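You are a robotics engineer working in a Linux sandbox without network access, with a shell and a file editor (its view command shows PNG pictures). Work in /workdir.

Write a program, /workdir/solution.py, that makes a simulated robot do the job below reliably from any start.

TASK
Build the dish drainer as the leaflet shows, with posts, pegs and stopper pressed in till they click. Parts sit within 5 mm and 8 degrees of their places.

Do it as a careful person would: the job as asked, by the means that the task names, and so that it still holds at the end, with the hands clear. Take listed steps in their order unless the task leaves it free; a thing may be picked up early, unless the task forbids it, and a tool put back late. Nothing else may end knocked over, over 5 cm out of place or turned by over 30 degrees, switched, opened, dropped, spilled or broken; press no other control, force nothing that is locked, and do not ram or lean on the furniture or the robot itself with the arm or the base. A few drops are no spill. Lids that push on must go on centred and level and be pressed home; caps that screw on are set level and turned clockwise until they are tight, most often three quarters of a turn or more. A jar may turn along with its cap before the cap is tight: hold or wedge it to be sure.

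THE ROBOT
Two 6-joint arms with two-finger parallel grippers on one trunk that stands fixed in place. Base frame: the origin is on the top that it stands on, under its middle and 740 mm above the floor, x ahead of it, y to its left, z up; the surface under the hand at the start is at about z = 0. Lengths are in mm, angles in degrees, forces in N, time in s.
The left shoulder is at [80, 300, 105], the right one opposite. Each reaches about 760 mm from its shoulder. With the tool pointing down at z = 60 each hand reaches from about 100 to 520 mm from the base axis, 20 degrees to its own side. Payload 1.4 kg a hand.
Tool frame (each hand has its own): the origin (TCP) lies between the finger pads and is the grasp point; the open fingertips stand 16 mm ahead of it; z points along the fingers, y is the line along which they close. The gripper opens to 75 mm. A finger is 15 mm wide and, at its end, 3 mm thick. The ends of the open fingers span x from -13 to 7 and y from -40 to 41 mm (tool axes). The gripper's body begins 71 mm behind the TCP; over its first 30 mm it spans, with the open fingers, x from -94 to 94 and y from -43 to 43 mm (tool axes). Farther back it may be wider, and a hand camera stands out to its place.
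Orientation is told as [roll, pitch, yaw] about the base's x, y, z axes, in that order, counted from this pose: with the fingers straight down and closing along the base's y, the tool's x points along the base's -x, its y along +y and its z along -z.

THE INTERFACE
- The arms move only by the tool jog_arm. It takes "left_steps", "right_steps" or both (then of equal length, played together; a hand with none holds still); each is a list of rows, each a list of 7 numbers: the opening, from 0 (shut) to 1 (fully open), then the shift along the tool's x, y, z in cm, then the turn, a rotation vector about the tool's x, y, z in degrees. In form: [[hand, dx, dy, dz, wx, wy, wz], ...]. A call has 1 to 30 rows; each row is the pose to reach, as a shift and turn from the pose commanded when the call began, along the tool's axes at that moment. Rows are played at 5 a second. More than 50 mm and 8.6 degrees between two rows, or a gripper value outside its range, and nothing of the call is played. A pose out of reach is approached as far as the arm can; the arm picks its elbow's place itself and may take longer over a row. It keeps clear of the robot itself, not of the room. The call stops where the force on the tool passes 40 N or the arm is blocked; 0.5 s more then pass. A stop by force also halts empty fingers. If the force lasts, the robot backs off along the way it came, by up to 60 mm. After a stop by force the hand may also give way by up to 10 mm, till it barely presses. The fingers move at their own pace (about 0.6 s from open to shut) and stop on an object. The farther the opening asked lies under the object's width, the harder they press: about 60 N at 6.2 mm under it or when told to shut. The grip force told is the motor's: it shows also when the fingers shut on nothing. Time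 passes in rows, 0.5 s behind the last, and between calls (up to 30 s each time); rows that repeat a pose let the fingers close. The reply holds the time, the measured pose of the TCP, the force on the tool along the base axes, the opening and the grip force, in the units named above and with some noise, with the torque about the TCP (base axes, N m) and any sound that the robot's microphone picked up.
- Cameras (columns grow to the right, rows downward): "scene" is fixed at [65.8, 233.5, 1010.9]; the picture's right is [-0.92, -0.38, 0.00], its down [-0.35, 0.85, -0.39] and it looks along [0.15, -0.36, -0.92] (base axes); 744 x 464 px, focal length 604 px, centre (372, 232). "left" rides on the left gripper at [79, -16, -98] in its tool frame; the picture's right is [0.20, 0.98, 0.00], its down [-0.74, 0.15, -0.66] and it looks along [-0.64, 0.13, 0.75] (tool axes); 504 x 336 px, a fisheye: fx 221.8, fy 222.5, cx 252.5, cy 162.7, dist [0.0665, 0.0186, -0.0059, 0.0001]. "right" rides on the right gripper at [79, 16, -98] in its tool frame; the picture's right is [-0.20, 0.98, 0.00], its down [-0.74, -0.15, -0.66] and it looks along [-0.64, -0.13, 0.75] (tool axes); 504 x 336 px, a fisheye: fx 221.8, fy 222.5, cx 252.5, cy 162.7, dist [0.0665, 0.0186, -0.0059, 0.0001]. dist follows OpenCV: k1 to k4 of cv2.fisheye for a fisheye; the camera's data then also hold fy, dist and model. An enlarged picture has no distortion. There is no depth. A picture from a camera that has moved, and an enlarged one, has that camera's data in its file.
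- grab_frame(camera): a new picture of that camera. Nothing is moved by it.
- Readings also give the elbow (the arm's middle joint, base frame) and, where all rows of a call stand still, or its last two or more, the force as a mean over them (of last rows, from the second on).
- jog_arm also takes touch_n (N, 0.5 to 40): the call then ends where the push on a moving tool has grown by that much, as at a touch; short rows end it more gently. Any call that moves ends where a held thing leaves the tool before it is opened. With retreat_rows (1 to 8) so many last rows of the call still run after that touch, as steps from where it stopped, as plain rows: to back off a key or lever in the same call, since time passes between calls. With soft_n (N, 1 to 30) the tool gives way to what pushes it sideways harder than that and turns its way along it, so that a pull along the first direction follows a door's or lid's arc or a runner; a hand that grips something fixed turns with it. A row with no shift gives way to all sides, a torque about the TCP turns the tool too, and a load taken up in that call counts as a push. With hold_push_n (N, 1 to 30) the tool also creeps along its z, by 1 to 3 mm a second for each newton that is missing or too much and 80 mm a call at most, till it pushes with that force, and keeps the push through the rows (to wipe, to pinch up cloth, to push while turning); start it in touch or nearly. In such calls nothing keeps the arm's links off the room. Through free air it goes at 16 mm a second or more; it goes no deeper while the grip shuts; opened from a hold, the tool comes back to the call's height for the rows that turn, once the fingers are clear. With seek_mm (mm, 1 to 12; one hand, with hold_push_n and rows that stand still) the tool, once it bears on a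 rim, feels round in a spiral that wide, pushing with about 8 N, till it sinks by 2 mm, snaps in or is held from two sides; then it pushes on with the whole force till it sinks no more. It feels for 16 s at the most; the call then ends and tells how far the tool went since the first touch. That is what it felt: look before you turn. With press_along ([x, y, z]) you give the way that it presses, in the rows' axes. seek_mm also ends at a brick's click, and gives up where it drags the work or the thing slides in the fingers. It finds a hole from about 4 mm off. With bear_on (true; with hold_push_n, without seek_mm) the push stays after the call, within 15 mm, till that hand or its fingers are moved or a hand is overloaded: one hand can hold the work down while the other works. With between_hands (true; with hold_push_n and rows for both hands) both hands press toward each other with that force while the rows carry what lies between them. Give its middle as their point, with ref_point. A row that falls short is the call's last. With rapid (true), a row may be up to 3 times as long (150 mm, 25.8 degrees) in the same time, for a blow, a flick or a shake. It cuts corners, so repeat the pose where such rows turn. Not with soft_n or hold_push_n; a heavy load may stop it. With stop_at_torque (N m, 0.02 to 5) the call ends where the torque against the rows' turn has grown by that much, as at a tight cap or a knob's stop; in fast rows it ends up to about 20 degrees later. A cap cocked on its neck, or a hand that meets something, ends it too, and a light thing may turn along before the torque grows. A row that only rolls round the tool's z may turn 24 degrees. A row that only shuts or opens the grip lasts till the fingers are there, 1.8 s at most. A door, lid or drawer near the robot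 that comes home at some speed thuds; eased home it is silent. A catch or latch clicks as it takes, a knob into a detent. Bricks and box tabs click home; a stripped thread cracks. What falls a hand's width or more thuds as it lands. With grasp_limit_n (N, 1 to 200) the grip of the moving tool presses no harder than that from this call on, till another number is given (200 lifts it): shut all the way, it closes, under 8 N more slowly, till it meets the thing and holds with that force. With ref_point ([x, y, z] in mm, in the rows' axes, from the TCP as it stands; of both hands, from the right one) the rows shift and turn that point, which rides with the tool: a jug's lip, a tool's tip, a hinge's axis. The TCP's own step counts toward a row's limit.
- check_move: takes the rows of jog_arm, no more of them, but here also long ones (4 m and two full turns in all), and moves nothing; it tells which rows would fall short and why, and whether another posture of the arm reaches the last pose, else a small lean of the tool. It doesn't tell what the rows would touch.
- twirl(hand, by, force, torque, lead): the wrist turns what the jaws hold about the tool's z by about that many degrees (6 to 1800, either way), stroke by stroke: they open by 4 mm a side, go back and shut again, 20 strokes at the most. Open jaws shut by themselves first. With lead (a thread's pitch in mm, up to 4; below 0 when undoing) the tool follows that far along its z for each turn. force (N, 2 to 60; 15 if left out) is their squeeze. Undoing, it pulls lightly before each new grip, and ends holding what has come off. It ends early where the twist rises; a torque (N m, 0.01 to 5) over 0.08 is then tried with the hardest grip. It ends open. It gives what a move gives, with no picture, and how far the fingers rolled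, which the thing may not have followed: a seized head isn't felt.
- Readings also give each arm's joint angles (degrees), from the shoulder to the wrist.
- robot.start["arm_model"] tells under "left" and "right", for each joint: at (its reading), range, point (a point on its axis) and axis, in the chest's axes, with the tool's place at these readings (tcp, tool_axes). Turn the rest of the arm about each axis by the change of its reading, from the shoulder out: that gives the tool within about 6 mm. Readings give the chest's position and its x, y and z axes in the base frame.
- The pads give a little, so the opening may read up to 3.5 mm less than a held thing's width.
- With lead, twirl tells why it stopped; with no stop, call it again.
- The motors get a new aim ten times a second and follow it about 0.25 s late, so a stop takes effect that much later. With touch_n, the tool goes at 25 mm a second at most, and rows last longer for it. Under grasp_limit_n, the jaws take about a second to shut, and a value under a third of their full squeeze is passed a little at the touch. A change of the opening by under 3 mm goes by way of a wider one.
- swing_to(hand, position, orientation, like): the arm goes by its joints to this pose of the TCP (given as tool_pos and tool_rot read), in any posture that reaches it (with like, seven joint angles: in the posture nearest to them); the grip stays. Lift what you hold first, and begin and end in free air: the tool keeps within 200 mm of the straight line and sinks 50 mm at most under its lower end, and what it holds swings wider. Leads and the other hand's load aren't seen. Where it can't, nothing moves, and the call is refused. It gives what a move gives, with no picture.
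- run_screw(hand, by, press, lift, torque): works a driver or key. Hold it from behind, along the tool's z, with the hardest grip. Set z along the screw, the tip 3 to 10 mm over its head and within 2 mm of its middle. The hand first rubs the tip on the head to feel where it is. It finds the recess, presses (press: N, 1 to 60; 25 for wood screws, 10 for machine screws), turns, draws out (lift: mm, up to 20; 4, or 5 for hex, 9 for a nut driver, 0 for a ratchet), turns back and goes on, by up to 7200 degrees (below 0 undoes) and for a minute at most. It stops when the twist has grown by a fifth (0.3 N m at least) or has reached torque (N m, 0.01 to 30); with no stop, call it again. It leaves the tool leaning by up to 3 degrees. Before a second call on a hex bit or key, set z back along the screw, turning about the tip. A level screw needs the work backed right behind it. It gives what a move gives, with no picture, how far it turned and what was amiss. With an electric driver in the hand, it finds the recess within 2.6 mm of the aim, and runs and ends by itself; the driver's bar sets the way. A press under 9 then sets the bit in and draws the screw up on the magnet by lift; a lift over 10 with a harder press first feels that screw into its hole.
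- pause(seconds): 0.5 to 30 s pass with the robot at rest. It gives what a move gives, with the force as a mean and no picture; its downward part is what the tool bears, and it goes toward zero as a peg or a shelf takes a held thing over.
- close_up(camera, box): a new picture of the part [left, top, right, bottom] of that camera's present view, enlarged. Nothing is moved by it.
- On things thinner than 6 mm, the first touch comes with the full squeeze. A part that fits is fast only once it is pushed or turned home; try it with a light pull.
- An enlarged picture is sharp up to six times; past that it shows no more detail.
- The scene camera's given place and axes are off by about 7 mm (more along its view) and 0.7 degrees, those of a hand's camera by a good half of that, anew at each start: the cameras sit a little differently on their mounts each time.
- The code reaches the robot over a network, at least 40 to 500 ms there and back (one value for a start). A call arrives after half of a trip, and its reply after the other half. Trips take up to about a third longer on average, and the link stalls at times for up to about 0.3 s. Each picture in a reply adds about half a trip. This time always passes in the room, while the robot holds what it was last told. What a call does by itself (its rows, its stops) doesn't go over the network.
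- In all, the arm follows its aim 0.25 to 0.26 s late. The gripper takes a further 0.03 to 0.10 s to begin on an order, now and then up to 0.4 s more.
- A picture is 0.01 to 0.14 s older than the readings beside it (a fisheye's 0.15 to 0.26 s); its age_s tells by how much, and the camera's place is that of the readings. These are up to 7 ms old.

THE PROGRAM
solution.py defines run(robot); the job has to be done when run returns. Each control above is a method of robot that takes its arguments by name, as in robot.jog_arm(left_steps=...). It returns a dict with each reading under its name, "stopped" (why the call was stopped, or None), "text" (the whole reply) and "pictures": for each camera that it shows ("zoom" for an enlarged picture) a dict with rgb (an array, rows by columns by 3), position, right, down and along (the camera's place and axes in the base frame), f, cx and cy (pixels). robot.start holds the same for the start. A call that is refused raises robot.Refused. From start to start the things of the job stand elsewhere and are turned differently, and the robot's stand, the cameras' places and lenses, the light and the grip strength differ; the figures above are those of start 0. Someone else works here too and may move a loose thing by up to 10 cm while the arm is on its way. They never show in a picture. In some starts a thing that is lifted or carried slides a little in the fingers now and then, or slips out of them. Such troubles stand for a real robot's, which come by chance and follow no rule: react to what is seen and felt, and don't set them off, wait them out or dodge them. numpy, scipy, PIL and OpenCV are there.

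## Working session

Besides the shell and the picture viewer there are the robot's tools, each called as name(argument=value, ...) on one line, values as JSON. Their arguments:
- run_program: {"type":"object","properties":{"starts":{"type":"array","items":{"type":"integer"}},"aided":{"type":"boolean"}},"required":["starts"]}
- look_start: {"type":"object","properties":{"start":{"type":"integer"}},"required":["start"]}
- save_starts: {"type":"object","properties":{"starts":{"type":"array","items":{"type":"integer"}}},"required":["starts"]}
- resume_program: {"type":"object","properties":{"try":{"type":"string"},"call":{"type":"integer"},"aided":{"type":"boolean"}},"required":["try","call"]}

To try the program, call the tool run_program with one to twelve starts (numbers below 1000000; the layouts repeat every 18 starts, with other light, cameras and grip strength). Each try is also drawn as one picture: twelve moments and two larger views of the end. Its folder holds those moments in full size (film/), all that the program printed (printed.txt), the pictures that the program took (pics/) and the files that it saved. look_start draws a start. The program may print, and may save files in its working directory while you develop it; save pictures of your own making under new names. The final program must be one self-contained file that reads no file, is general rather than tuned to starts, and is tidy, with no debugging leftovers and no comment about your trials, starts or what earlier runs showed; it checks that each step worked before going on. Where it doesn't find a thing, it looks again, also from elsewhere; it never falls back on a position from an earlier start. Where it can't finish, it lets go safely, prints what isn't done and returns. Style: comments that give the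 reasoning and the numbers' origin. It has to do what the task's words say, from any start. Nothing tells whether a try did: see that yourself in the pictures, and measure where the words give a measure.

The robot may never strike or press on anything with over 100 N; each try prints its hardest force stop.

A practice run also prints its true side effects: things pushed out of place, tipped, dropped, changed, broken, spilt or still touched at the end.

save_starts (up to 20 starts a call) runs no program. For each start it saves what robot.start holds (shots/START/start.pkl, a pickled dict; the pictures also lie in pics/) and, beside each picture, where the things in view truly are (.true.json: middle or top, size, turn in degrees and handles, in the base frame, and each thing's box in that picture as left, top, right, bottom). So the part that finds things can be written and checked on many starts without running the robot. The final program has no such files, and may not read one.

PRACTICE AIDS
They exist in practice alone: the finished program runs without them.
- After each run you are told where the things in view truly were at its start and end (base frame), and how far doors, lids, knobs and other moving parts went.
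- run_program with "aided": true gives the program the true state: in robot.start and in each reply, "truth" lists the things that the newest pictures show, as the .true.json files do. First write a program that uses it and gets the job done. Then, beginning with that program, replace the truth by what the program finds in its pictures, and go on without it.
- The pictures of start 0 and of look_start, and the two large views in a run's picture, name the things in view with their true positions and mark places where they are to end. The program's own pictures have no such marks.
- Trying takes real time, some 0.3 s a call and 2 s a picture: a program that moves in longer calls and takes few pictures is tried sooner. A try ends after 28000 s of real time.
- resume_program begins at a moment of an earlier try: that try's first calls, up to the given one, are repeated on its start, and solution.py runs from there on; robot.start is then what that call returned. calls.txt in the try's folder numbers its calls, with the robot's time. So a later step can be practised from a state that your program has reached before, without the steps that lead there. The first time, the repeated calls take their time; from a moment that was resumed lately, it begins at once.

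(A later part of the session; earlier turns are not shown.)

```bash
cd /workdir; cat src/a_base.py src/b_vision.py
```

```text
import math
from functools import cache, cached_property

import numpy as np
import cv2
from scipy.linalg import block_diag
from scipy.spatial.distance import cdist
from scipy.spatial.transform import Rotation

# ---------------------------------------------------------------- rigid motions


def rot(vec):
    """Rotation matrix of a rotation vector in radians."""
    return cv2.Rodrigues(np.asarray(vec, float).reshape(3, 1))[0]


def rotvec(R):
    v = 0.5 * np.array([R[2, 1] - R[1, 2], R[0, 2] - R[2, 0], R[1, 0] - R[0, 1]])
    sine, cosine = math.sqrt(v @ v), 0.5 * (R[0, 0] + R[1, 1] + R[2, 2] - 1)
    if cosine < -0.9:  # near half a turn, v loses the axis
        return Rotation.from_matrix(R[:3, :3]).as_rotvec()
    return v * math.atan2(sine, cosine) / max(sine, 1e-15)


def pose(p=(0, 0, 0), R=None):
    T = np.eye(4)
    T[:3, 3] = p
    if R is not None:
        T[:3, :3] = R
    return T


def inv(T):
    return pose(-T[:3, :3].T @ T[:3, 3], T[:3, :3].T)


def apply(T, pts):
    return np.asarray(pts, float) @ T[:3, :3].T + T[:3, 3]


def rz(deg):
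    return rot([0, 0, math.radians(deg)])


def ry(deg):
    return rot([0, math.radians(deg), 0])


def rx(deg):
    return rot([math.radians(deg), 0, 0])


def flat(x, y, yaw=0.0, z=0.0):
    """Pose of an upright thing."""
    return pose([x, y, z], rz(yaw))


def yaw_of(T):
    return math.degrees(math.atan2(T[1, 0], T[0, 0]))


def wrap(deg, period=360.0):
    return (deg + period / 2) % period - period / 2


def unit(v):
    v = np.asarray(v, float)
    return v / np.maximum(np.linalg.norm(v, axis=-1, keepdims=True), 1e-9)


def gap(A, B):
    """Distance (mm) and angle (degrees) between two poses."""
    return (float(np.linalg.norm(A[:3, 3] - B[:3, 3])),
            math.degrees(np.linalg.norm(rotvec(A[:3, :3].T @ B[:3, :3]))))


def blend(A, B, s):
    R = A[:3, :3] @ rot(s * rotvec(A[:3, :3].T @ B[:3, :3]))
    return pose(A[:3, 3] + s * (B[:3, 3] - A[:3, 3]), R)


def raised(T, dz):
    return pose([0, 0, dz]) @ T


DOWN = np.diag([-1.0, 1.0, -1.0])  # the tool's axes at roll = pitch = yaw = 0


def read_pose(reply, hand):
    R = Rotation.from_euler('xyz', reply[hand + '_tool_rot'], degrees=True).as_matrix()
    return pose(reply[hand + '_tool_pos'], R @ DOWN)


def tool_pose(p, yaw, lean=0.0):
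    """Tool at p with its back towards heading `yaw`; `lean` swings the fingers that way."""
    return pose(p, rz(yaw) @ ry(-lean) @ DOWN)


# ---------------------------------------------------------------- pictures

def soft(x, lo, hi):
    """0 at lo, 1 at hi."""
    return np.clip((x - lo) / (hi - lo), 0, 1)


class View:
    """One picture with its lens. Colours are scaled so that the grey table is about 1, 1, 1."""

    def __init__(self, pic, gain=None):
        self.f = np.array([pic['f'], pic.get('fy', pic['f'])])
        self.c = np.array([pic['cx'], pic['cy']]) - 0.5  # arrays count from a pixel's middle
        self.dist = pic.get('dist') if pic.get('model') == 'fisheye' else None
        self.given = self.placed(pic)
        self.rgb = np.asarray(pic['rgb'])
        self.h, self.w = self.rgb.shape[:2]
        # The lens blurs light, not pixel values: edges are placed in linear light (gamma 2.2).
        img = cv2.GaussianBlur((self.rgb.astype(np.float32) / 255) ** 2.2, (0, 0), 0.6) ** (1 / 2.2) * 255
        self.gain = self.grey_of(img) if gain is None else gain
        self.img = (img / self.gain).astype(np.float32)
        self.light = self.img ** 2.2
        self.maps = {}

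    @staticmethod
    def placed(pic):
        U, _, V = np.linalg.svd(np.array([pic['right'], pic['down'], pic['along']], float).T)
        return pose(pic['position'], U @ V)

    @staticmethod
    def grey_of(img):
        px = img[::3, ::3].reshape(-1, 3)
        px = px[px.min(1) > 25]
        grey = np.ones(3)
        for spread in (0.3, 0.15, 0.08):
            rel = px / grey
            near = px[np.ptp(rel, axis=1) < spread * rel.max(1)]
            if len(near) < 50:
                break
            near = near[near.sum(1) >= np.percentile(near.sum(1), 50)]
            grey = np.median(near / near.mean(1, keepdims=True), 0)
            level = np.percentile(near.mean(1), 35)
        return (grey * level).astype(np.float32)

    def project(self, P):
        P = np.asarray(P, float)
        if self.dist is None:
            return P[..., :2] / np.maximum(P[..., 2:], 1.0) * self.f + self.c
        r = np.maximum(np.hypot(P[..., 0], P[..., 1]), 1e-9)
        th = np.minimum(np.arctan2(r, P[..., 2]), 1.5)
        bent = th * np.polyval(list(self.dist[::-1]) + [1.0], th * th)
        return P[..., :2] * (bent / r)[..., None] * self.f + self.c

    def rays(self, uv):
        xy = (np.asarray(uv, float) - self.c) / self.f
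        if self.dist is None:
            return unit(np.concatenate([xy, np.ones_like(xy[..., :1])], -1))
        bent = np.maximum(np.linalg.norm(xy, axis=-1, keepdims=True), 1e-9)
        th = bent.copy()
        for _ in range(8):
            th = bent / np.polyval(list(self.dist[::-1]) + [1.0], th * th)
        return np.concatenate([xy / bent * np.sin(th), np.cos(th)], -1)

    def inside(self, uv, margin=3):
        ok = ((uv[..., 0] > margin) & (uv[..., 0] < self.w - 1 - margin)
              & (uv[..., 1] > margin) & (uv[..., 1] < self.h - 1 - margin))
        if self.dist is not None:  # the fisheye's image circle ends short of the corners
            ok &= np.linalg.norm(uv - self.c, axis=-1) < 0.5 * self.w - margin - 2
        return ok

    def colour(self, name):
        """How much each pixel looks like that material, 0 to 1."""
        if name not in self.maps:
            self.maps[name] = colour_score(self.img, name).astype(np.float32)
        return self.maps[name]


def colour_score(c, name):
    r, g, b = c[..., 0], c[..., 1], c[..., 2]
    top = np.maximum(np.maximum(r, g), b) + 0.05
    low = np.minimum(np.minimum(r, g), b)
    if name == 'teal':
        return soft((np.minimum(g, b) - r) / top, 0.12, 0.25) * soft((b - g) / top, 0.2, 0.1)
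    if name == 'yellow':
        return soft((np.minimum(r, g) - b) / top, 0.25, 0.42) * soft((r - g) / top, 0.3, 0.2)
    if name == 'purple':
        return soft((b - g) / top, 0.18, 0.35) * soft((r - g) / top, 0.03, 0.12) * soft((b - r) / top, 0.0, 0.1)
    if name == 'pink':
        return soft((r - g) / top, 0.15, 0.32) * soft((b - g) / top, 0.0, 0.07) * soft((r - b) / top, 0.0, 0.1)
    if name == 'wood':
        return (soft((r - b) / top, 0.15, 0.3) * soft((g - b) / top, 0.0, 0.07)
                * soft((r - g) / top, 0.1, 0.2) * soft((r - g) / top, 0.6, 0.5))
    if name == 'blue':
        return soft((b - r) / top, 0.35, 0.5) * soft((b - g) / top, 0.15, 0.25) * soft((g - r) / top, 0.05, 0.15)
    if name == 'paper':
        return soft(low, 0.5, 0.9) * soft((r - b) / top, 0.0, 0.05) * soft((r - b) / top, 0.3, 0.2)
    if name == 'white':
        return soft(low, 0.6, 1.1) * soft(1 - low / top, 0.35, 0.2)
    if name == 'pale':  # white in the hand's shadow
        return soft(low, 0.45, 0.8) * soft(1 - low / top, 0.35, 0.2)
    if name == 'grey':  # white in deep shadow, tinged by the tray
        return soft(low, 0.2, 0.35) * soft(1 - low / top, 0.5, 0.35)
    if name == 'black':
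        return soft(top, 0.8, 0.55) * soft(top - low, 0.3, 0.2)
    raise ValueError(name)


# For each kind of edge: the material on its inner side, and the mix of r, g, b that is larger
# there than outside. A linear mix puts the steepest point of a blurred edge at the true edge.
# Any other kind is the outline of that material: a change of colour, with none of it outside.
EDGE_KINDS = {
    'teal top': ('teal', (0.4, 0.4, 0.4)), 'pink top': ('pink', (0.3, 0.5, 0.4)),
    'wood': ('wood', (1.5, 0.0, -1.5)), 'white': ('pale', (0.5, 0.1, 0.4)),
    'white on teal': ('grey', (2.0, -0.55, -0.5)), 'black': ('black', (-0.33, -0.33, -0.33)),
    'paper': ('paper', (1.5, 0.5, -1.5)), 'teal': ('teal', (-1.0, 0.5, 0.5)),
}


def look_up(img, uv):
    uv = np.asarray(uv, np.float32)
    flat_uv = uv.reshape(uv.shape[0], -1, 2)
    out = cv2.remap(img, flat_uv, None, cv2.INTER_LINEAR, borderMode=cv2.BORDER_REPLICATE)
    return out.reshape(uv.shape[:-1] + img.shape[2:])


# ---------------------------------------------------------------- shapes

def ring(r, z, n=32, at=(0, 0)):
    a = np.arange(n) * 2 * np.pi / n
    return np.stack([at[0] + r * np.cos(a), at[1] + r * np.sin(a), np.full(n, float(z))], 1)


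def oblong(hx, hy, z, corner=0.0, at=(0, 0)):
    """Counter-clockwise rectangle with rounded corners."""
    pts = []
    for k, (sx, sy) in enumerate(((1, 1), (-1, 1), (-1, -1), (1, -1))):
        for a in (np.linspace(0, np.pi / 2, 5) if corner else [0]):
            pts.append([at[0] + sx * (hx - corner) + corner * np.cos(a + k * np.pi / 2),
                        at[1] + sy * (hy - corner) + corner * np.sin(a + k * np.pi / 2), z])
    return np.array(pts, float)


def turned(*profile):
    """Convex turned piece from (radius, height) pairs."""
    return np.vstack([ring(r, z) for r, z in profile])


def block(hx, hy, z0, z1, at=(0, 0)):
    return np.vstack([oblong(hx, hy, z0, at=at), oblong(hx, hy, z1, at=at)])


def along_loop(loop, step):
    """Points and tangents, evenly spread round a closed polygon."""
    seg = np.roll(loop, -1, 0) - loop
    ends = np.cumsum(np.linalg.norm(seg, axis=1))
    n = max(int(ends[-1] / step), 6)
    s = (np.arange(n) + 0.5) * ends[-1] / n
    i = np.searchsorted(ends, s)
    tangent = unit(seg[i])
    return loop[i] + seg[i] - tangent * (ends[i] - s)[:, None], tangent


class Shape:
    """A thing's look: convex pieces, whose outline is used, and sharp edges of faces that look up.

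    A face loop runs counter-clockwise round a face, clockwise round a hole in it.
    """

    def __init__(self, colour, pieces, faces=(), outline=True, low=False):
        self.colour, self.pieces, self.faces = colour, list(pieces), list(faces)
        self.outline, self.low = outline, low


class Body:
    """Shapes at their poses, seen as one rigid thing."""

    def __init__(self, *members):
        self.members = [(m, np.eye(4)) if isinstance(m, Shape) else m for m in members]


def outline_of(piece, T):
    """The corners of a convex piece that form its outline, seen from the origin of T's frame."""
    P = apply(T, piece)
    mid = unit(unit(P).mean(0))
    depth = P @ mid
    if depth.min() < 1.0:
        return None
    a = unit(np.cross(mid, [0.3, 0.9, 0.1]))
    xy = np.stack([P @ a, P @ np.cross(mid, a)], 1) / depth[:, None]
    return piece[cv2.convexHull(xy.astype(np.float32), returnPoints=False)[:, 0]]


def silhouettes(view, shape, S):
    """For each piece of a shape at camera-frame pose S: its distance, its outline, and that in pixels."""
    found = []
    for piece in shape.pieces:
        loop = outline_of(piece, S)
        if loop is not None:
            # A fisheye bends long edges, so these get points in between.
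            dense = np.linspace(loop, np.roll(loop, -1, 0), 8 if np.ptp(loop, axis=0).max() > 40 else 1, False, axis=1)
            uv = view.project(apply(S, dense.reshape(-1, 3)))
            far = np.linalg.norm(apply(S, piece.mean(0))) + 1e4 * shape.low
            found.append((far, loop, np.round(np.clip(uv, -4000, 4000) * 16).astype(np.int32)))
    return found


def edge_points(view, body, T, others=(), blocked=None, spacing=3.5, most=900):
    """The visible edge points of `body` at camera-frame pose T: places, tangents and kinds.

    All pieces, also those of `others` (colour, silhouettes), are painted far to near to tell what is hidden.
    """
    layers = [(s.colour, silhouettes(view, s, T @ L)) for s, L in body.members] + list(others)
    X, tan, kind, owner, sharp = [], [], [], [], []
    for k, (shape, L) in enumerate(body.members):
        eye = inv(T @ L)[:3, 3]
        loops = [(loop, shape.colour, False) for _, loop, _ in layers[k][1] if shape.outline]
        loops += [(loop[::-1], name, True) for loop, name in shape.faces if eye[2] > loop[0, 2] + 5]
        for loop, name, is_face in loops:
            p, t = along_loop(loop, spacing * max(np.linalg.norm(eye), 60.0) / view.f[0])
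            X.append(apply(L, p))
            tan.append(t @ L[:3, :3].T)
            kind += [name] * len(p)
            owner += [k + 1] * len(p)
            sharp += [is_face] * len(p)
    if not X:
        return np.zeros((0, 3)), np.zeros((0, 3)), np.array([], str)
    ids = np.zeros((view.h, view.w), np.uint8)
    paint = [(far, k + 1, uv) for k, (_, pieces) in enumerate(layers) for far, _, uv in pieces]
    for _, k, uv in sorted(paint, key=lambda item: -item[0]):
        cv2.fillPoly(ids, [uv], k, shift=4)
    if blocked is not None:
        ids[blocked] = 255
    X, tan, kind, owner, sharp = np.vstack(X), np.vstack(tan), np.array(kind), np.array(owner), np.array(sharp)
    uv, normal = edge_pixels(view, T, X, tan)
    ok = view.inside(uv) & (apply(T, X)[:, 2] > 5)

    def id_at(offset):
        px = np.round(uv + offset * normal).astype(int)
        return ids[np.clip(px[:, 1], 0, view.h - 1), np.clip(px[:, 0], 0, view.w - 1)]

    inner, outer = id_at(-1.5), id_at(2.2)
    colours = np.array([''] + [colour for colour, _ in layers] + [''] * (255 - len(layers)))
    ok &= (inner == owner) & (outer != 255)
    ok &= np.where(sharp, (outer == owner) | (outer == 0) | (colours[outer] == 'teal'),
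                   colours[outer] != colours[owner])
    kind = np.where((kind == 'white') & (colours[outer] == 'teal'), 'white on teal', kind)
    keep = np.flatnonzero(ok)
    if len(keep) > most:
        keep = keep[np.linspace(0, len(keep) - 1, most).astype(int)]
    return X[keep], tan[keep], kind[keep]


def edge_pixels(view, T, X, tan):
    """Pixels and outward normals; loops run clockwise in the picture, so outward is to the left."""
    uv = view.project(apply(T, X))
    d = unit(view.project(apply(T, X + 0.2 * tan)) - uv)
    return uv, np.stack([d[:, 1], -d[:, 0]], 1)


def nudged(T, x):
    """T after a shift x[:3] and a turn x[3:] along its own axes."""
    return T @ pose(x[:3], rot(x[3:]))


def twist(A, B):
    """The nudge that takes A to B."""
    D = inv(A) @ B
    return np.r_[D[:3, 3], rotvec(D)]


def adjoint(T):
    """Maps a small motion along the axes of T's own frame to the frame that T is given in."""
    R, p = T[:3, :3], T[:3, 3]
    A = np.zeros((6, 6))
    A[:3, :3] = A[3:, 3:] = R
    A[:3, 3:] = np.cross(p, R.T).T
    return A


def spread(shift, turn):
    """Covariance of a pose that is unsure by `shift` (mm) and `turn` (degrees)."""
    return np.diag(np.r_[np.broadcast_to(shift, 3), np.radians(np.broadcast_to(turn, 3))] ** 2)


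def moved_to(cov, T):
    """A covariance along the axes of T's own frame, for the frame that T is given in."""
    return adjoint(T) @ cov @ adjoint(T).T


def pixel_rates(view, T, X):
    """How each point's pixel moves with a nudge of T: points by 2 by 6."""
    uv = view.project(apply(T, X))
    steps = np.diag([0.01] * 3 + [1e-4] * 3)
    return np.stack([(view.project(apply(nudged(T, s), X)) - uv) / s.sum() for s in steps], -1)


def find_edges(view, uv, normal, kind, reach):
    """Along each normal, the offset to the best edge of its kind, and that edge's strength."""
    s = np.arange(-reach - 2.5, reach + 2.51, 0.5)
    line = uv[:, None] + s[None, :, None] * normal[:, None]
    side = np.stack([-normal[:, 1], normal[:, 0]], 1)[:, None]
    light = sum(look_up(view.light, line + k * side) for k in (-0.8, 0, 0.8)) / 3
    c = light ** (1 / 2.2)
    slope = np.zeros((len(uv), len(s) - 8))
    right = np.zeros_like(slope)
    for name in set(kind):
        m = kind == name
        colour, mix = EDGE_KINDS.get(name, (name, None))
        drop = light[m][:, 3:-5] - light[m][:, 5:-3]
        score = colour_score(c[m], colour)
        right[m] = np.maximum(score[:, :-8], score[:, 1:-7])
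        if mix is None:  # dark channels count for more, as they do in the picture's values
            usual = c[m].mean(1, keepdims=True) + 0.15
            slope[m] = np.linalg.norm(drop * (usual.max(-1, keepdims=True) / usual) ** 1.2, axis=-1)
            right[m] *= 1 - np.minimum(score[:, 8:], score[:, 7:-1])
        else:
            slope[m] = drop @ np.array(mix, np.float32)
        if name == 'teal top':  # beyond it lies more of the tray or a hole
            right[m] *= np.maximum(score, soft(c[m].max(-1), 0.45, 0.3))[:, 8:]
    s = s[4:-4]
    peak = (slope[:, 1:-1] >= slope[:, :-2]) & (slope[:, 1:-1] > slope[:, 2:])
    power = np.where(peak, slope[:, 1:-1], 0) * right[:, 1:-1] / (2.2 * c.max(-1)[:, 5:-5] ** 1.2 + 0.05)
    best = np.argmax(np.sqrt(np.maximum(power, 0)) * np.exp(-0.5 * (s[1:-1] / reach) ** 2), 1)
    rows = np.arange(len(uv))
    a, b, d = (slope[rows, best + k] for k in range(3))
    offset = s[best + 1] + 0.25 * (a - d) / np.minimum(a - 2 * b + d, -1e-6)
    return np.clip(offset, -reach, reach), power[rows, best]


class Fit:
    """A body's pose in the camera's frame, and the share and count of its `total` edge points that matched.

    `info` and `pull` are what the picture alone tells: curvature and slope of its log-likelihood at T.
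    """

    def __init__(self, T, info=None, pull=None, share=0.0, count=0, total=0):
        self.T, self.info, self.pull = T, info, pull
        self.share, self.count, self.total = share, count, total

    def shows(self, least=0.45):
        return self.share > least and self.count >= 10

    def denies(self):
        """Enough of the body should be in sight, and it isn't."""
        return self.share < 0.3 and self.total >= 20


def refine(view, body, T, prior, cov, others=(), blocked=None, reaches=(6, 4, 2.5, 2, 2)):
    """Pulls the model's edges onto the picture's, held by the prior pose and its covariance."""
    hold = np.linalg.inv(cov + 1e-12 * np.eye(6))
    px = max(view.f[0] / 450, 1.0) if view.dist is None else 1.0
    for k, reach in enumerate(reaches):
        if k % 2 == 0:
            X, tan, kind = edge_points(view, body, T, others, blocked)
        if len(X) < 8:
            return Fit(T)
        uv, normal = edge_pixels(view, T, X, tan)
        offset, power = find_edges(view, uv, normal, kind, reach * px)
        J = np.einsum('ni,nij->nj', normal, pixel_rates(view, T, X))
        trust = soft(power, 0.015, 0.07)
        back, x = twist(T, prior), np.zeros(6)
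        for scale in (0.6, 0.35, 0.22):
            miss = offset - J @ x
            # Neighbouring points share their errors, so each counts as 0.7 px of noise.
            w = trust / (1 + (miss / (scale * reach * px)) ** 2) ** 2 / (0.7 * px) ** 2
            info = J.T @ (J * w[:, None])
            x = np.linalg.solve(info + hold, J.T @ (w * offset) + hold @ back)
        T = nudged(T, x)
    hit = (np.abs(offset - J @ x) < 0.9 * px) & (trust > 0.3)
    return Fit(T, info, J.T @ (w * (offset - J @ x)), float(hit.mean()), int(hit.sum()), len(hit))


def guesses(view, body, prior, cov, others=(), blocked=None, keep=4):
    """Likely poses: random draws from the prior, scored on blurred edges and drawn again more narrowly."""
    X, tan, kind = edge_points(view, body, prior, others, blocked, most=260)
    if len(X) < 8:
        return []
    rng = np.random.default_rng(1)
    uv, normal = edge_pixels(view, prior, X, tan)
    J = pixel_rates(view, prior, X)
    root = np.linalg.cholesky(cov + 1e-12 * np.eye(6))
    moves = J @ root
    metric = np.einsum('nij,nik->jk', moves, moves) / len(X)
    sizes, axes = np.linalg.eigh(metric)
    z, width = rng.normal(size=(1500, 6)) * 1.2, math.sqrt(sizes[-1])
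    if width < 1.5:  # within the reach of a plain refinement
        return []
    seen = np.ones((view.h, view.w), np.float32) if blocked is None else (~blocked).astype(np.float32)
    for blur in np.geomspace(max(width / 3.5, 1.5), 1.2, 3):
        at = uv + (z @ moves.reshape(-1, 6).T).reshape(len(z), -1, 2)
        score = -0.004 * len(X) * (z ** 2).sum(1)
        for name in set(kind):
            m = kind == name
            colour, mix = EDGE_KINDS.get(name, (name, None))
            level = 0.5 * view.colour(colour) if mix is None or name in ('teal', 'wood') else view.img @ np.float32(mix)
            level = cv2.GaussianBlur(level, (0, 0), blur)
            there = cv2.GaussianBlur(view.colour(colour) * seen, (0, 0), blur)
            step = blur * normal[m]
            drop = look_up(level, at[:, m] - step) - look_up(level, at[:, m] + step)
            score += (np.tanh(drop / 0.15) * look_up(there, at[:, m] - step) * view.inside(at[:, m], 0)).sum(1)
        ranked, best = z[np.argsort(-score)[:300]], []
        while len(ranked) and len(best) < 12:
            best.append(ranked[0])
            d = ranked - ranked[0]
            ranked = ranked[np.einsum('ni,ij,nj->n', d, metric, d) > (2 * blur) ** 2]
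        jitter = axes * np.minimum(0.7, 0.8 * blur / np.sqrt(np.maximum(sizes, 1e-9)))
        z = np.repeat(best, 80, 0)
        z += rng.normal(size=z.shape) @ jitter.T * (np.arange(len(z)) % 80 > 0)[:, None]
    return [nudged(prior, root @ b) for b in best[:keep]]


def locate(view, body, prior, cov, others=(), blocked=None):
    """The best fit of a body near its prior pose."""
    hold = np.linalg.inv(cov + 1e-12 * np.eye(6))
    fits = [refine(view, body, T, prior, cov, others, blocked)
            for T in [prior] + guesses(view, body, prior, cov, others, blocked)]

    def merit(fit):
        x = twist(prior, fit.T)
        return fit.count * (0.5 + fit.share) - 0.7 * x @ hold @ x

    return max(fits, key=merit)
```

```bash
cd /workdir; cat src/c_parts.py src/d_arm.py
```

```text
# ---------------------------------------------------------------- the kit
# All sizes are in mm, measured in close-ups. A part's origin is the middle of its foot, z is up.
# On the tray, x runs along its length towards the cups.

TRAY_TOP = 21.0   # top of the sockets and of the two hole strips
TRAY_CORNERS = [(sx * 143.0, sy * 83.0) for sx in (1, -1) for sy in (1, -1)]
TRAY_BOSSES = [(51.0, y) for y in (48.0, 0.0, -48.0)]
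TRAY_SLOTS = [-118.0 + 27.0 * i for i in range(6)]
TRAY_POCKETS = [(104.0, 34.0), (104.0, -34.0)]
LEG = 40.0        # half the distance between a hoop's legs
PLUG = 14.0       # length of the plug under a post, a peg, the stopper or a hoop's leg
SHOULDER = 61.0   # height of a seated post's shoulder, which carries the rails
PIN_TOP = 92.0
RAIL = 14.0       # a rail's height; it is 18 wide
LEAFLET_LEAN = 31.5
HOLDER_PLACES = [flat(-132 + 44 * i, 0, z=7) for i in range(7)]  # one empty hole, four posts, two pegs
RACK_PLACES = [flat(-90 + 36 * i, 0, z=7) for i in range(6)]
# The leaflet's steps 2 to 8. The hoops go in from the right, so that the hand has room on its left.
SEATS = ([('stopper', flat(*TRAY_BOSSES[1], z=7))]
         + [('hoop', flat(x, 0, z=7)) for x in TRAY_SLOTS[::-1]]
         + [('post', flat(*at, z=7)) for at in TRAY_CORNERS]
         + [('peg', flat(*at, z=7)) for at in TRAY_BOSSES[::2]]
         + [('cup', flat(*at, z=5)) for at in TRAY_POCKETS]
         + [('long rail', flat(0, y, 0, SHOULDER)) for y in (83, -83)]
         + [('short rail', flat(x, 0, 90, SHOULDER + RAIL)) for x in (143, -143)])
# How far each part goes down from where it meets its hole or pin.
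DEPTH = {'stopper': PLUG, 'post': PLUG, 'peg': PLUG, 'hoop': PLUG, 'cup': 12.0,
         'long rail': PIN_TOP - SHOULDER, 'short rail': PIN_TOP - SHOULDER - RAIL}
PLUGGED = ('stopper', 'post', 'peg')
RAILS = {'long rail': 308.0, 'short rail': 188.0}  # lengths; the holes are 11 from the ends
# The points that have to find a hole or a pin, and how far off they may be: the hole's mouth less the tip.
TIPS = {kind: np.zeros((1, 3)) for kind in PLUGGED}
TIPS.update({'hoop': np.array([[0, LEG, 0], [0, -LEG, 0]]), 'cup': np.array([[20, 24, 0], [-20, -24, 0]])})
TIPS.update({kind: np.array([[s * (length / 2 - 11), 0, 0] for s in (1, -1)]) for kind, length in RAILS.items()})
CATCH = {'stopper': 2.2, 'post': 2.2, 'peg': 2.2, 'hoop': 1.6, 'cup': 2.2, 'long rail': 2.3, 'short rail': 2.3}
# How a part stands in its hole or on its pins: a hoop may lean sideways, a cup may turn a little.
IN_HOLE = {kind: spread((0.4, 0.4, 0.3), (0.7, 0.7, 0)) for kind in PLUGGED}
IN_HOLE.update({'hoop': spread((0.4, 0.35, 0.3), (0.25, 2.5, 0.4)), 'cup': spread((1.2, 1.2, 0.3), (0.4, 0.4, 2))})
CLICKED = spread((0.15, 0.15, 0.1), (0.2, 0.2, 0))
IN_HOLE.update({kind: spread((0.6, 0.6, 0.4), (1.0, 0.3, 0.3)) for kind in RAILS})


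def lying(height, middle, turn):
    """A part turned over, with the point `middle` up its axis at that height above the origin."""
    return pose((0, 0, height), turn) @ pose((0, 0, -middle))


# The ways in which a part comes to rest after a fall.
FALLEN = {
    'stopper': [lying(10, 20, ry(100.4)), lying(19, 19, ry(180))],
    'post': [lying(8, 42, ry(90))], 'peg': [lying(7.9, 53, ry(91))], 'hoop': [lying(5, 42, ry(90))],
    'cup': [lying(22, 40, ry(88)), lying(26, 40, ry(88) @ rz(90)), lying(40, 40, ry(180))],
    **dict.fromkeys(RAILS, [lying(9, RAIL / 2, rx(90))]),
}


def tray_shape():
    faces = []
    for y in (LEG, -LEG):
        faces.append(oblong(79.5, 9, TRAY_TOP, at=(-50.5, y)))
        faces += [ring(4.5, TRAY_TOP, at=(x, y))[::-1] for x in TRAY_SLOTS]
    for at in TRAY_POCKETS:
        faces += [oblong(24.8, 28.8, 16.9, at=at), oblong(22.25, 26.25, 16.9, at=at)[::-1]]
    for at in TRAY_CORNERS + TRAY_BOSSES:
        faces += [ring(10.4, TRAY_TOP, at=at), ring(5.95, TRAY_TOP, at=at)[::-1]]
    hull = np.vstack([oblong(155, 95, 0, 11.5), oblong(159.8, 99.9, 16.5, 11.5)])
    return Shape('teal', [hull], [(face, 'teal top') for face in faces], low=True)


def arch(*half):
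    """A hoop's centre line from its one half, given as (y, z) pairs."""
    return np.array([(0, y, z) for y, z in half] + [(0, -y, z) for y, z in half[::-1]], float)


def hoop_shape():
    path = arch((LEG, 15.3), (LEG, 40), (39.9, 52), (37.1, 61), (33, 67.2), (28.2, 71.4), (20, 74.9), (10, 75.5))
    a = np.arange(12)[:, None] * np.pi / 6
    rings = [p + 4.85 * (np.cos(a) * [1, 0, 0] + np.sin(a) * np.cross(d, [1, 0, 0]))
             for p, d in zip(path, unit(np.gradient(path, axis=0)))]
    tips = [turned((3, 0), (3.7, 2.5), (3.7, 15.3)) + [0, y, 0] for y in (LEG, -LEG)]
    return Shape('white', [np.vstack(rings[i:i + 2]) for i in range(len(rings) - 1)] + tips)


def rail_shape(length, outline):
    holes = [ring(4.85, RAIL, at=(s * (length / 2 - 11), 0))[::-1] for s in (1, -1)]
    faces = [oblong(length / 2, 8.95, RAIL)] + holes
    return Shape('white', [block(length / 2, 9, 0, RAIL)], [(face, 'white') for face in faces], outline)


def board_shape(hx, hy, height, radius, holes):
    faces = [oblong(hx, hy, height)] + [ring(radius, height, at=at)[::-1] for at in holes]
    return Shape('wood', [block(hx, hy, 0, height)], [(face, 'wood') for face in faces], outline=False, low=True)


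def cup_shape():
    wall = np.vstack([oblong(18.7, 22.8, 0, 5), oblong(20.5, 24.6, 2.5, 7), oblong(23.1, 27, 79, 7), oblong(22.1, 26, 80, 6)])
    return Shape('pink', [wall], [(oblong(20.6, 24.6, 78.8, 5)[::-1], 'pink top')])


PLUG_PIECE = turned((3.8, 0), (5, 1.9), (5, PLUG))
SHAPES = {
    'tray': tray_shape(),
    'rack': board_shape(106, 53, 20, 4.5, [(T[0, 3], y) for T in RACK_PLACES for y in (LEG, -LEG)]),
    'holder': board_shape(150, 18, 21, 5.5, [T[:2, 3] for T in HOLDER_PLACES]),
    'stopper': Shape('black', [PLUG_PIECE, turned((10.5, PLUG), (10.5, 18)), turned((7.2, 18), (7.2, 36), (6, 38))]),
    'hoop': hoop_shape(),
    'post': Shape('yellow', [PLUG_PIECE, turned((8, PLUG), (8, 54)), turned((4.1, 54), (4.1, 82), (2.5, 85))]),
    'peg': Shape('purple', [PLUG_PIECE, turned((8.5, PLUG), (7, 99.5), (6, 103), (2.8, 105.8))]),
    'cup': cup_shape(),
    **{kind: rail_shape(length, True) for kind, length in RAILS.items()},
    **{'laid ' + kind: rail_shape(length, False) for kind, length in RAILS.items()},  # its sides are as grey as the table
    'jar': Shape('blue', [turned((31, 0), (31, 105), (25, 110))]),
    'leaflet': Shape('paper', [block(0.5, 210, 0, 297) @ ry(LEAFLET_LEAN).T], low=True),  # A3
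}
# What shows of a part that stands in a hole.
SHAPES.update({'sunk ' + kind: Shape(SHAPES[kind].colour,
                                     [np.maximum(p, [-np.inf, -np.inf, DEPTH[kind]]) for p in SHAPES[kind].pieces],
                                     SHAPES[kind].faces) for kind in PLUGGED + ('hoop', 'cup')})


def finger_pieces(opening):
    """The two fingers in the tool's frame, as the hand camera sees them."""
    tip = np.array([[6.4, -0.1, 14.5], [6.3, 3, 15.6], [-5.4, 0, 14.6], [-5, 3.7, 16]])
    waist = np.array([[6.2, 8, -12], [9.7, 1, -12.1], [-29.4, 0.7, -12.1]])
    root = np.array([[-56.8, 3.1, -58], [6, 27.4, -58], [-10.9, 2, -58], [-58.9, 30, -58]])
    return [(np.vstack(p) + [0, opening / 2, 0]) * [1, side, 1]
            for side in (1, -1) for p in ((tip, waist), (waist, root))]


# For keeping clear of them, things are sets of rounded boxes: (pose, half sizes, radius).

def slab(centre, half, r=0.0, R=None):
    return pose(centre, R), np.array(half, float) - r, r


def rod(a, b, r):
    a, b = np.array(a, float), np.array(b, float)
    z = unit(b - a)
    x = unit(np.cross(z, [0.3, 0.9, 0.1]))
    return slab((a + b) / 2, [r, r, r + np.linalg.norm(b - a) / 2], r, np.stack([x, np.cross(z, x), z], 1))


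def rods(path, r):
    return [rod(a, b, r) for a, b in zip(path, path[1:])]


SOLIDS = {
    'tray': [slab((0, 0, 2), (158, 98, 2))] + [slab((*at, 9), (25, 29, 8)) for at in TRAY_POCKETS]
            + [slab((*at, 11), (10.4, 10.4, 10), 5) for at in TRAY_CORNERS + TRAY_BOSSES]
            + [piece for s in (1, -1) for piece in (slab((s * 157.5, 0, 9), (2.5, 100, 8)),
                                                    slab((0, s * 97.5, 9), (160, 2.5, 8)),
                                                    slab((-50.5, s * LEG, 11), (79.5, 9, 10)))],
    'rack': [slab((0, 0, 10), (106, 53, 10))],
    'holder': [slab((0, 0, 10.5), (150, 18, 10.5))],
    'stopper': [rod((0, 0, 5), (0, 0, 12), 5), rod((0, 0, 20), (0, 0, 31), 7.2)]
               + rods(ring(8.5, 16, 8)[[*range(8), 0]], 2),
    'hoop': rods(arch((LEG, 5), (LEG, 55), (33, 68), (20, 75)), 5),
    'post': [rod((0, 0, 5), (0, 0, 12), 5), rod((0, 0, 20), (0, 0, 48), 8), rod((0, 0, 54), (0, 0, 81), 4)],
    'peg': [rod((0, 0, 5), (0, 0, 12), 5), rod((0, 0, 20), (0, 0, 98), 8)],
    'cup': [slab((s * 21.5, 0, 40), (1.5, 27, 40), 1.5) for s in (1, -1)]
           + [slab((0, s * 25.5, 40), (23, 1.5, 40), 1.5) for s in (1, -1)],
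    **{kind: [slab((0, 0, 7), (length / 2, 9, 7), 3)] for kind, length in RAILS.items()},
    'jar': [slab((0, 0, 56), (35, 35, 60), 24)],
    'leaflet': [slab(ry(LEAFLET_LEAN) @ [20, 0, 150], (22, 212, 150), 0, ry(LEAFLET_LEAN))],
}


# ---------------------------------------------------------------- the arms' build
# Lengths and limits follow from robot.start["arm_model"]. The six angles (base, shoulder, elbow,
# wrist pitch, wrist roll, spin) are counted from the pose in which all links point straight up.

BASES = {'left': np.array([60.0, 300, 0]), 'right': np.array([60.0, -300, 0])}
SHOULDER_AT, UPPER, FORE, WRIST = (20.0, 0.0, 105.0), 264.0, 252.3, 73.7
TOOL_AT = np.array([44.0, 0.0, 166.3])
CHAIN = [((0, 0, 0), 2), (SHOULDER_AT, 1), ((0, 0, UPPER), 1), ((0, 0, FORE), 1), ((0, 0, WRIST), 0), ((0, 0, 0), 2)]
JOINT_LOW = np.radians([-148, -88, 12, -74, -88, -118])   # the elbow stays short of straight
JOINT_HIGH = np.radians([148, 118, 161, 101.8, 88, 118])


def links(base, q):
    """Frames of the six joints and of the tool, for one set of angles or a stack of them."""
    T, frames = pose(base), []
    for k, (step, axis) in enumerate(CHAIN):
        turn = np.tile(pose(step), q.shape[:-1] + (1, 1))
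        i, j = (axis + 1) % 3, (axis + 2) % 3
        turn[..., i, i] = turn[..., j, j] = np.cos(q[..., k])
        turn[..., j, i] = np.sin(q[..., k])
        turn[..., i, j] = -turn[..., j, i]
        T = T @ turn
        frames.append(T)
    return frames + [T @ pose(TOOL_AT)]


def angles(base, T):
    """The angles that put the tool at T (or a stack of poses). Out of reach, the elbow's is 0."""
    R = T[..., :3, :3]
    W = T[..., :3, 3] - R @ TOOL_AT - base
    heading = np.arctan2(W[..., 1], W[..., 0])
    c, s = np.cos(heading)[..., None], np.sin(heading)[..., None]
    ahead, side = c * R[..., 0, :] + s * R[..., 1, :], c * R[..., 1, :] - s * R[..., 0, :]
    pitch = np.arctan2(ahead[..., 2], R[..., 2, 2]) % (2 * np.pi)
    r = np.hypot(W[..., 0], W[..., 1]) - WRIST * np.sin(pitch) - SHOULDER_AT[0]
    z = W[..., 2] - WRIST * np.cos(pitch) - SHOULDER_AT[2]
    elbow = np.arccos(np.clip((r * r + z * z - UPPER ** 2 - FORE ** 2) / (2 * UPPER * FORE), -1, 1))
    shoulder = np.arctan2(r, z) - np.arctan2(FORE * np.sin(elbow), UPPER + FORE * np.cos(elbow))
    return np.stack([heading, shoulder, elbow, pitch - shoulder - elbow,
                     -np.arcsin(np.clip(side[..., 2], -1, 1)), np.arctan2(side[..., 0], side[..., 1])], -1)


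def leeway(q):
    """Degrees to the nearest joint limit."""
    return np.degrees(np.minimum(q - JOINT_LOW, JOINT_HIGH - q).min(-1))


def joint_rates(base, q, point):
    """Velocity of a point on the tool and the tool's turn, per joint: 6 by 6, in base axes."""
    frames = links(base, q)
    axes = np.array([frames[k][:3, axis] for k, (_, axis) in enumerate(CHAIN)])
    return np.vstack([np.cross(axes, point - np.array([F[:3, 3] for F in frames[:6]])).T, axes.T])


def finger_balls(opening):
    """The fingers as balls (x, y, z, radius) in the tool's frame; they slant back and thicken upward."""
    balls = []
    for z in (14, 9, 3, -4, -12, -21, -32, -44, -57):
        back, front, thick = (np.interp(z, (-58, -12, 16), v) for v in ((-59, -29, -5), (6, 10, 6), (29, 8, 3.5)))
        r = thick / 2
        for x in np.linspace(back + r, front - r, max(int((front - back) / max(1.3 * thick, 5)), 2) + 1):
            balls += [(x, side * (opening / 2 + r), z, r) for side in (1, -1)]
    return np.array(balls)


def palm_balls(opening, side):
    """The gripper's body with its slides, the stick and the camera, and the motor behind them."""
    wide = max(43.0, opening / 2 + 42) - 14
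    return np.array([(x, y, -84, 18) for x in (-76, -44, -10) for y in np.linspace(-wide, wide, 5)]
                    + [(x, -side * 16, -108, 15) for x in (10, 35, 60)] + [(84, -side * 16, -102, 24)]
                    + [(-44, 0, z, 38) for z in (-118, -155)])


# Balls along the links, each in the frame of the joint that carries it.
LINK_BALLS = {1: [(0, 0, z, 42) for z in (40, 85, 130, 175, 220)],
              2: [(0, 0, 0, 52), (-45, 0, 45, 50)] + [(-50 + 10 * k, 0, 95 + 38 * k, 40) for k in range(4)],
              3: [(0, 0, 0, 44), (-45, 0, 25, 35), (-40, 0, 74, 38), (-72, 0, 74, 34)]}


def carried(T, balls):
    """Balls given in the frame T, or in each of a stack of frames."""
    balls = np.asarray(balls, float)
    centres = balls[:, :3] @ np.swapaxes(T[..., :3, :3], -1, -2) + T[..., None, :3, 3]
    return np.concatenate([centres, np.broadcast_to(balls[:, 3:], centres.shape[:-1] + (1,))], -1)


def part_balls(kind):
    balls = []
    for T, half, r in SOLIDS[kind]:
        axes = [np.linspace(-h, h, int(2 * h / max(2 * r, 20)) + 2) if h > 0 else [0] for h in half]
        balls += [(*p, r) for p in apply(T, np.stack(np.meshgrid(*axes), -1).reshape(-1, 3))]
    return np.array(balls)


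# The arms' feet with their plates, and the mast between them.
FEET = {name: [slab(b + [0, 0, 3], (36, 100, 3)), slab(b + [0, 0, 35], (40, 40, 35), 10),
               rod(b + [0, 0, 70], b + [0, 0, 100], 52)] for name, b in BASES.items()}
MAST = [rod((0, 0, 0), (0, 0, 30), 52), rod((0, 0, 60), (0, 0, 90), 36), rod((0, 0, 90), (-155, 0, 550), 24),
        slab((-130, 0, 650), (80, 80, 80), 40)]
```

```bash
cd /workdir; cat src/e_world.py
```

```text
# ---------------------------------------------------------------- what is known
# The joints' readings are off by degrees and the cameras by millimetres, while the holes leave
# about 2 mm. So one Kalman filter holds all unknowns (each arm's errors, the cameras' mounts,
# every thing's pose), and each picture corrects them together.

class Belief:
    def __init__(self):
        self.x, self.P = np.zeros(0), np.zeros((0, 0))

    def add(self, cov, mean=0.0):
        """New unknowns; returns their indices."""
        own = len(self.x) + np.arange(len(cov))
        self.x, self.P = np.r_[self.x, mean + np.zeros(len(cov))], block_diag(self.P, cov)
        return own

    def fade(self, own, keep, cov):
        """Keeps a share of what is known about these unknowns and adds doubt."""
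        self.x[own] *= keep
        self.P[own] *= np.reshape(keep, (-1, 1))
        self.P[:, own] *= keep
        self.P[np.ix_(own, own)] += cov

    def slope(self, model, used, x):
        """The pose that `model` gives for x, and how it moves with each of the unknowns used."""
        T, J = model(x), np.zeros((6, len(x)))
        for i in used:
            y = x.copy()
            y[i] += 1e-5
            J[:, i] = twist(T, model(y)) / 1e-5
        return T, J

    def update(self, model, used, fit):
        """Takes in a fit of the pose that `model` predicts; iterated, as first guesses are far off."""
        # Lens and shape models are good to about 0.15 mm and 0.05 degrees, however many edges match.
        thin = np.linalg.inv(np.eye(6) + fit.info @ spread(0.15, 0.05))
        info, pull, x = thin @ fit.info, thin @ fit.pull, self.x
        for _ in range(4):
            T, J = self.slope(model, used, x)
            gain = self.P @ J.T @ np.linalg.inv(np.eye(6) + info @ J @ self.P @ J.T)
            last, x = x, self.x + gain @ (pull - info @ (twist(fit.T, T) + J @ (self.x - x)))
            if np.abs(J @ (x - last) * [1, 1, 1, 200, 200, 200]).max() < 1.0:
                break
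        P = self.P - gain @ info @ J @ self.P
        self.x, self.P = x, (P + P.T) / 2


class Thing:
    """Sits at `local` in its parent's frame (the base frame without one), nudged by six unknowns."""

    def __init__(self, belief, kind, parent=None, local=None, cov=np.eye(6)):
        self.belief, self.kind = belief, kind
        self.own = belief.add(cov)
        self.parent, self.local = parent, local
        self.hint = 0.0, None  # while it is sought: how likely a place is, and the place
        self.last = None       # its pose when it was lost; from then on it may lie in any way
        self.home = False      # it sits in its seat and needs nothing more

    def put(self, parent, local, cov):
        self.parent, self.local = parent, local
        self.belief.fade(self.own, 0.0, 0.0)
        self.loosen(cov)

    def loosen(self, cov):
        """Adds doubt. A round part's spin can't be seen and doesn't matter, so it is held still."""
        free = np.r_[np.ones(5), self.kind not in PLUGGED]
        self.belief.fade(self.own, 1.0, cov * np.outer(free, free))

    def lose(self):
        self.last = self.pose()
        self.hint = 1.0, apply(self.last, np.vstack(self.shape.pieces)).mean(0) * [1, 1, 0]
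        self.parent, self.local, self.home = None, None, False

    @property
    def shape(self):
        laid = self.parent is None and self.known and self.local[2, 2] > 0.7
        state = 'sunk ' if isinstance(self.parent, Thing) else 'laid ' if laid else ''
        return SHAPES.get(state + self.kind, SHAPES[self.kind])

    @property
    def astray(self):
        return self.last is not None and self.kind in FALLEN

    @property
    def known(self):
        return self.local is not None and (not isinstance(self.parent, Thing) or self.parent.known)

    def relative(self, x=None):
        return nudged(self.local, (self.belief.x if x is None else x)[self.own])

    def pose(self, x=None):
        return self.relative(x) if self.parent is None else self.parent.pose(x) @ self.relative(x)

    def unknowns(self):
        return self.own if self.parent is None else np.r_[self.own, self.parent.unknowns()]


def level(cov, T):
    """A covariance meant for an upright thing, for one that lies as T."""
    return moved_to(cov, pose(R=T[:3, :3].T))


class Arm:
    """An arm's readings and its errors. True angles = read angles + offset + sag + play + slack."""

    # Degrees, as hand pictures of the tray show them. Sag is per 100 mm of the hand's lever; play
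    # counts against the last motion; slack is what is left over and changes with every move.
    OFFSET = [1.0, 1.0, 1.2, 2.0, 2.0, 2.0]
    SAG, SAG_DOUBT = [0, 0.05, 0.05, 0.8, 0.9, 0.2], [0.01, 0.15, 0.25, 0.4, 0.4, 0.3]
    PLAY, PLAY_DOUBT = [-0.13, 0, 0, -0.03, -0.08, -0.05], [0.06, 0.03, 0.03, 0.05, 0.05, 0.04]
    SLACK = [0.08, 0.04, 0.04, 0.07, 0.07, 0.09]

    def __init__(self, belief, name, start):
        self.belief, self.name, self.base = belief, name, BASES[name]
        self.side = np.sign(self.base[1])
        doubts = np.radians(self.OFFSET + self.SAG_DOUBT + self.PLAY_DOUBT + self.SLACK)
        self.own = belief.add(np.diag(doubts ** 2), np.radians([0] * 6 + self.SAG + self.PLAY + [0] * 6))
        self.way = np.zeros(6)  # -1 to 1: on which side each joint's play is taken up
        self.read = read_pose(start, name)
        self.q = angles(self.base, self.read)
        self.lever = self.levers(self.q)
        self.opening = start[name + '_grip_width']
        mount = inv(self.read) @ View.placed(start['pictures'][name])
        self.camera = Thing(belief, 'camera', self, mount, spread(3.0, 0.4))
        self.held = None

    def levers(self, q):
        frames = links(self.base, q)
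        weight_at = frames[6][..., :3, 3] - 120 * frames[6][..., :3, 2]
        return np.stack([np.cross(F[..., :3, axis], weight_at - F[..., :3, 3])[..., 2]
                         for F, (_, axis) in zip(frames, CHAIN)], -1) / -100

    def error(self, lever, way, x=None):
        offset, sag, play, slack = (self.belief.x if x is None else x)[self.own].reshape(4, 6)
        return offset + sag * lever + play * way + slack

    def true_angles(self, x=None):
        return self.q + self.error(self.lever, self.way, x)

    def reading_for(self, q, way=0.0):
        """What the joints read when they truly stand at q."""
        return q - self.error(self.levers(q - self.belief.x[self.own[:6]]), way)

    def pose(self, x=None):
        return links(self.base, self.true_angles(x))[6]

    def unknowns(self):
        return self.own

    def pass_through(self, q):
        travel = np.degrees(np.abs(q - self.q))
        self.way = np.clip(self.way + np.degrees(q - self.q) / 0.15, -1, 1)
        keep = np.exp(-travel / 3)
        self.belief.fade(self.own[18:], keep, np.diag(np.radians(self.SLACK) ** 2 * (1 - keep ** 2)))
        # The offsets themselves differ a little from posture to posture.
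        self.belief.fade(self.own[:6], 1.0, np.diag(np.radians(0.06) ** 2 * travel / 60))
        self.q = q

    def set_slack(self, degrees):
        """Starts the slack anew: wide while a touch may bend the arm, narrow afterwards."""
        self.belief.fade(self.own[18:], 0.0, np.diag(np.radians(degrees) ** 2))

    def absorb(self, read):
        self.read = read
        self.pass_through(angles(self.base, read))
        self.lever = self.levers(self.q)

    def balls(self, q, opening):
        """The hand's balls and the links' balls at true angles q."""
        frames = links(self.base, q)
        hand = carried(frames[6], np.vstack([finger_balls(opening), palm_balls(opening, self.side)]))
        return hand, np.concatenate([carried(frames[k], b) for k, b in LINK_BALLS.items()], -2)

    def load(self):
        """The held part's balls in the tool's frame."""
        return carried(self.held.relative(), part_balls(self.held.kind)) if self.held else np.zeros((0, 4))

    def bulk(self, q, loaded=True):
        """The whole arm as a few big balls."""
        frames, half = links(self.base, q), self.opening / 2
        hand = [palm_balls(self.opening, self.side), [(-3, 0, 0, half + 16), (-15, 0, -32, half + 28)]]
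        return np.concatenate([carried(frames[6], np.vstack(hand + [self.load()] * loaded))]
                              + [carried(frames[k], b) for k, b in LINK_BALLS.items()], -2)


class Shot:
    """A picture, its camera, and where the robot itself is in the way. Good until that camera moves."""

    def __init__(self, world, name, pic, whole=None):
        self.name, self.pic, self.view = name, pic, View(pic, whole and whole.view.gain)
        self.arm = world.arms.get(name)
        self.camera = self.arm.camera if self.arm else world.scene
        self.aim = inv(whole.view.given) @ self.view.given if whole else np.eye(4)
        mask = np.zeros((self.view.h, self.view.w), np.uint8)
        back = inv(self.pose())
        for arm in world.arms.values():
            hand, limbs = arm.balls(arm.true_angles(), arm.opening)
            if arm is self.arm:
                fingers = Shape('black', finger_pieces(arm.opening) + [block(48, 75, -100, -62, at=(-42, 0))])
                for _, _, uv in silhouettes(self.view, fingers, back @ arm.pose()):
                    cv2.fillPoly(mask, [uv], 1, shift=4)
                    cv2.polylines(mask, [uv], True, 1, int(self.view.f[0] / 60), shift=4)
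            balls = carried(back, limbs[:6] if arm is self.arm else np.vstack([hand, limbs]))
            balls = balls[balls[:, 2] > balls[:, 3]]
            far = balls[:, 2] if self.view.dist is None else np.linalg.norm(balls[:, :3], axis=1)
            radii = self.view.f[0] * (balls[:, 3] + 4) / far
            for uv, r in zip(np.clip(self.view.project(balls[:, :3]), -4000, 4000), radii):
                cv2.circle(mask, (int(uv[0]), int(uv[1])), int(r + 1), 1, -1)
        self.blocked = mask > 0

    def fill_from(self, earlier):
        """Fills in what the arms hide now from an earlier picture of the same fixed camera."""
        now, then = (np.minimum(cv2.distanceTransform((~s.blocked).astype(np.uint8), cv2.DIST_L2, 3), 30)
                     for s in (self, earlier))
        both = (now >= 30) & (then >= 30)
        old = earlier.view.rgb * self.view.rgb[both].mean(0) / earlier.view.rgb[both].mean(0)
        share = cv2.blur((then > now).astype(np.float32), (5, 5))[..., None]
        rgb = np.clip(share * old + (1 - share) * self.view.rgb, 0, 255).astype(np.uint8)
        self.view, self.blocked = View({**self.pic, 'rgb': rgb}), self.blocked & earlier.blocked
        return self

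    def pose(self, x=None):
        return self.camera.pose(x) @ self.aim

    def pixels(self, points):
        return self.view.project(apply(inv(self.pose()), points))

    def shows(self, points):
        """Which points lie in the picture, with no arm in front."""
        uv = self.pixels(points)
        ahead = apply(inv(self.pose()), points)[..., 2] > 10
        px = np.clip(uv, 0, [self.view.w - 1, self.view.h - 1]).astype(int)
        return ahead & self.view.inside(uv) & ~self.blocked[px[..., 1], px[..., 0]]

    def on_level(self, uv, z):
        """Where the rays through these pixels meet the height z."""
        C = self.pose()
        d = self.view.rays(uv) @ C[:3, :3].T
        return C[:3, 3] + d * ((z - C[2, 3]) / np.minimum(d[..., 2:], -0.05))


KIT = {'tray': 1, 'leaflet': 1, 'holder': 1, 'rack': 1, 'long rail': 2, 'short rail': 2, 'cup': 2, 'stopper': 1,
       'hoop': 6, 'post': 4, 'peg': 2}


class World:
    def __init__(self, start):
        self.belief = Belief()
        self.arms = {name: Arm(self.belief, name, start) for name in BASES}
        self.scene = Thing(self.belief, 'camera', None, View.placed(start['pictures']['scene']), spread((6, 6, 9), 0.7))
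        self.things = [Thing(self.belief, kind) for kind, count in KIT.items() for _ in range(count)]
        self.tray, self.leaflet, self.holder, self.rack = self.things[:4]
        for part, place in zip(self.all('post') + self.all('peg'), HOLDER_PLACES[1:]):
            part.put(self.holder, place, IN_HOLE[part.kind])
        for part, place in zip(self.all('hoop'), RACK_PLACES):
            part.put(self.rack, place, IN_HOLE[part.kind])
        self.jars, self.wall = [], None

    def all(self, kind):
        return [t for t in self.things if t.kind == kind]

    def known(self):
        return [t for t in self.things if t.known]

    def loose(self):
        """The things that stand on the table by themselves, or are to be sought there."""
        return [t for t in self.things if t.parent is None]

    def standing_in(self, thing):
        return [t for t in self.things if t.parent is thing]

    def other(self, arm):
        return next(a for a in self.arms.values() if a is not arm)

    def free_places(self, part):
        """The places in the tray, the rack or the holder that fit this part and are empty."""
        places = [(self.tray, seat) for kind, seat in SEATS if kind == part.kind]
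        places += [(self.rack, seat) for seat in RACK_PLACES if part.kind == 'hoop']
        places += [(self.holder, seat) for seat in HOLDER_PLACES if part.kind in PLUGGED]
        return [(board, seat) for board, seat in places if board.known and self.occupant(board, seat) is None]

    def occupant(self, board, seat):
        return next((t for t in self.standing_in(board) if gap(t.local, seat)[0] < 1), None)

    def done(self, seat):
        part = self.occupant(self.tray, seat)
        return part is not None and part.home

    def left_edge(self):
        """Where the neighbouring kit begins."""
        return min([jar[1] for jar in self.jars] + [570]) + 30

    def absorb(self, reply):
        for name, arm in self.arms.items():
            arm.absorb(read_pose(reply, name))
            arm.opening = reply[name + '_grip_width']

    def hiding(self, shot, T, size, but=()):
        """Silhouettes of the things that may hide or border something of that size at camera-frame pose T."""
        back, layers = inv(shot.pose()), []
        for other in self.known():
            S = back @ other.pose()
            apart = math.acos(min(float(unit(S[:3, 3]) @ unit(T[:3, 3])), 1.0))
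            reach = size / np.linalg.norm(T[:3, 3]) + extent(other.shape) / np.linalg.norm(S[:3, 3])
            if other not in but and other.kind != 'leaflet' and apart < reach:
                layers.append((other.shape.colour, silhouettes(shot.view, other.shape, S)))
        return layers

    def match(self, shot, thing, extra=0.0, along=(), cov=None):
        """Fits a thing, and the things `along` with it, near where it is believed to be."""
        prior, J = self.belief.slope(*self.model(shot, thing), self.belief.x)
        body = Body(thing.shape, *[(t.shape, inv(thing.pose()) @ t.pose()) for t in along])
        others = self.hiding(shot, prior, extent(thing.shape), [thing, *along])
        if cov is None:
            cov = J @ self.belief.P @ J.T + spread(0.2, 0.1) + extra
        return locate(shot.view, body, prior, cov, others, shot.blocked)

    @staticmethod
    def model(shot, thing):
        return (lambda x: inv(shot.pose(x)) @ thing.pose(x)), np.union1d(shot.camera.unknowns(), thing.unknowns())

    def accept(self, shot, thing, fit):
        self.belief.update(*self.model(shot, thing), fit)

    def calibrate(self, shot):
        """The fingers' outline tells how the camera sits on the hand."""
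        arm = shot.arm
        prior, J = self.belief.slope(*self.model(shot, arm), self.belief.x)
        below = np.zeros_like(shot.blocked)
        below[int(0.68 * shot.view.h):] = True  # there the fingers merge with the gripper's body
        fit = locate(shot.view, Body(Shape('black', finger_pieces(arm.opening))), prior,
                     J @ self.belief.P @ J.T, (), below)
        if fit.share > 0.5:
            self.accept(shot, arm, fit)
        return fit


def extent(shape):
    return max(float(np.linalg.norm(piece, axis=1).max()) for piece in shape.pieces)
```

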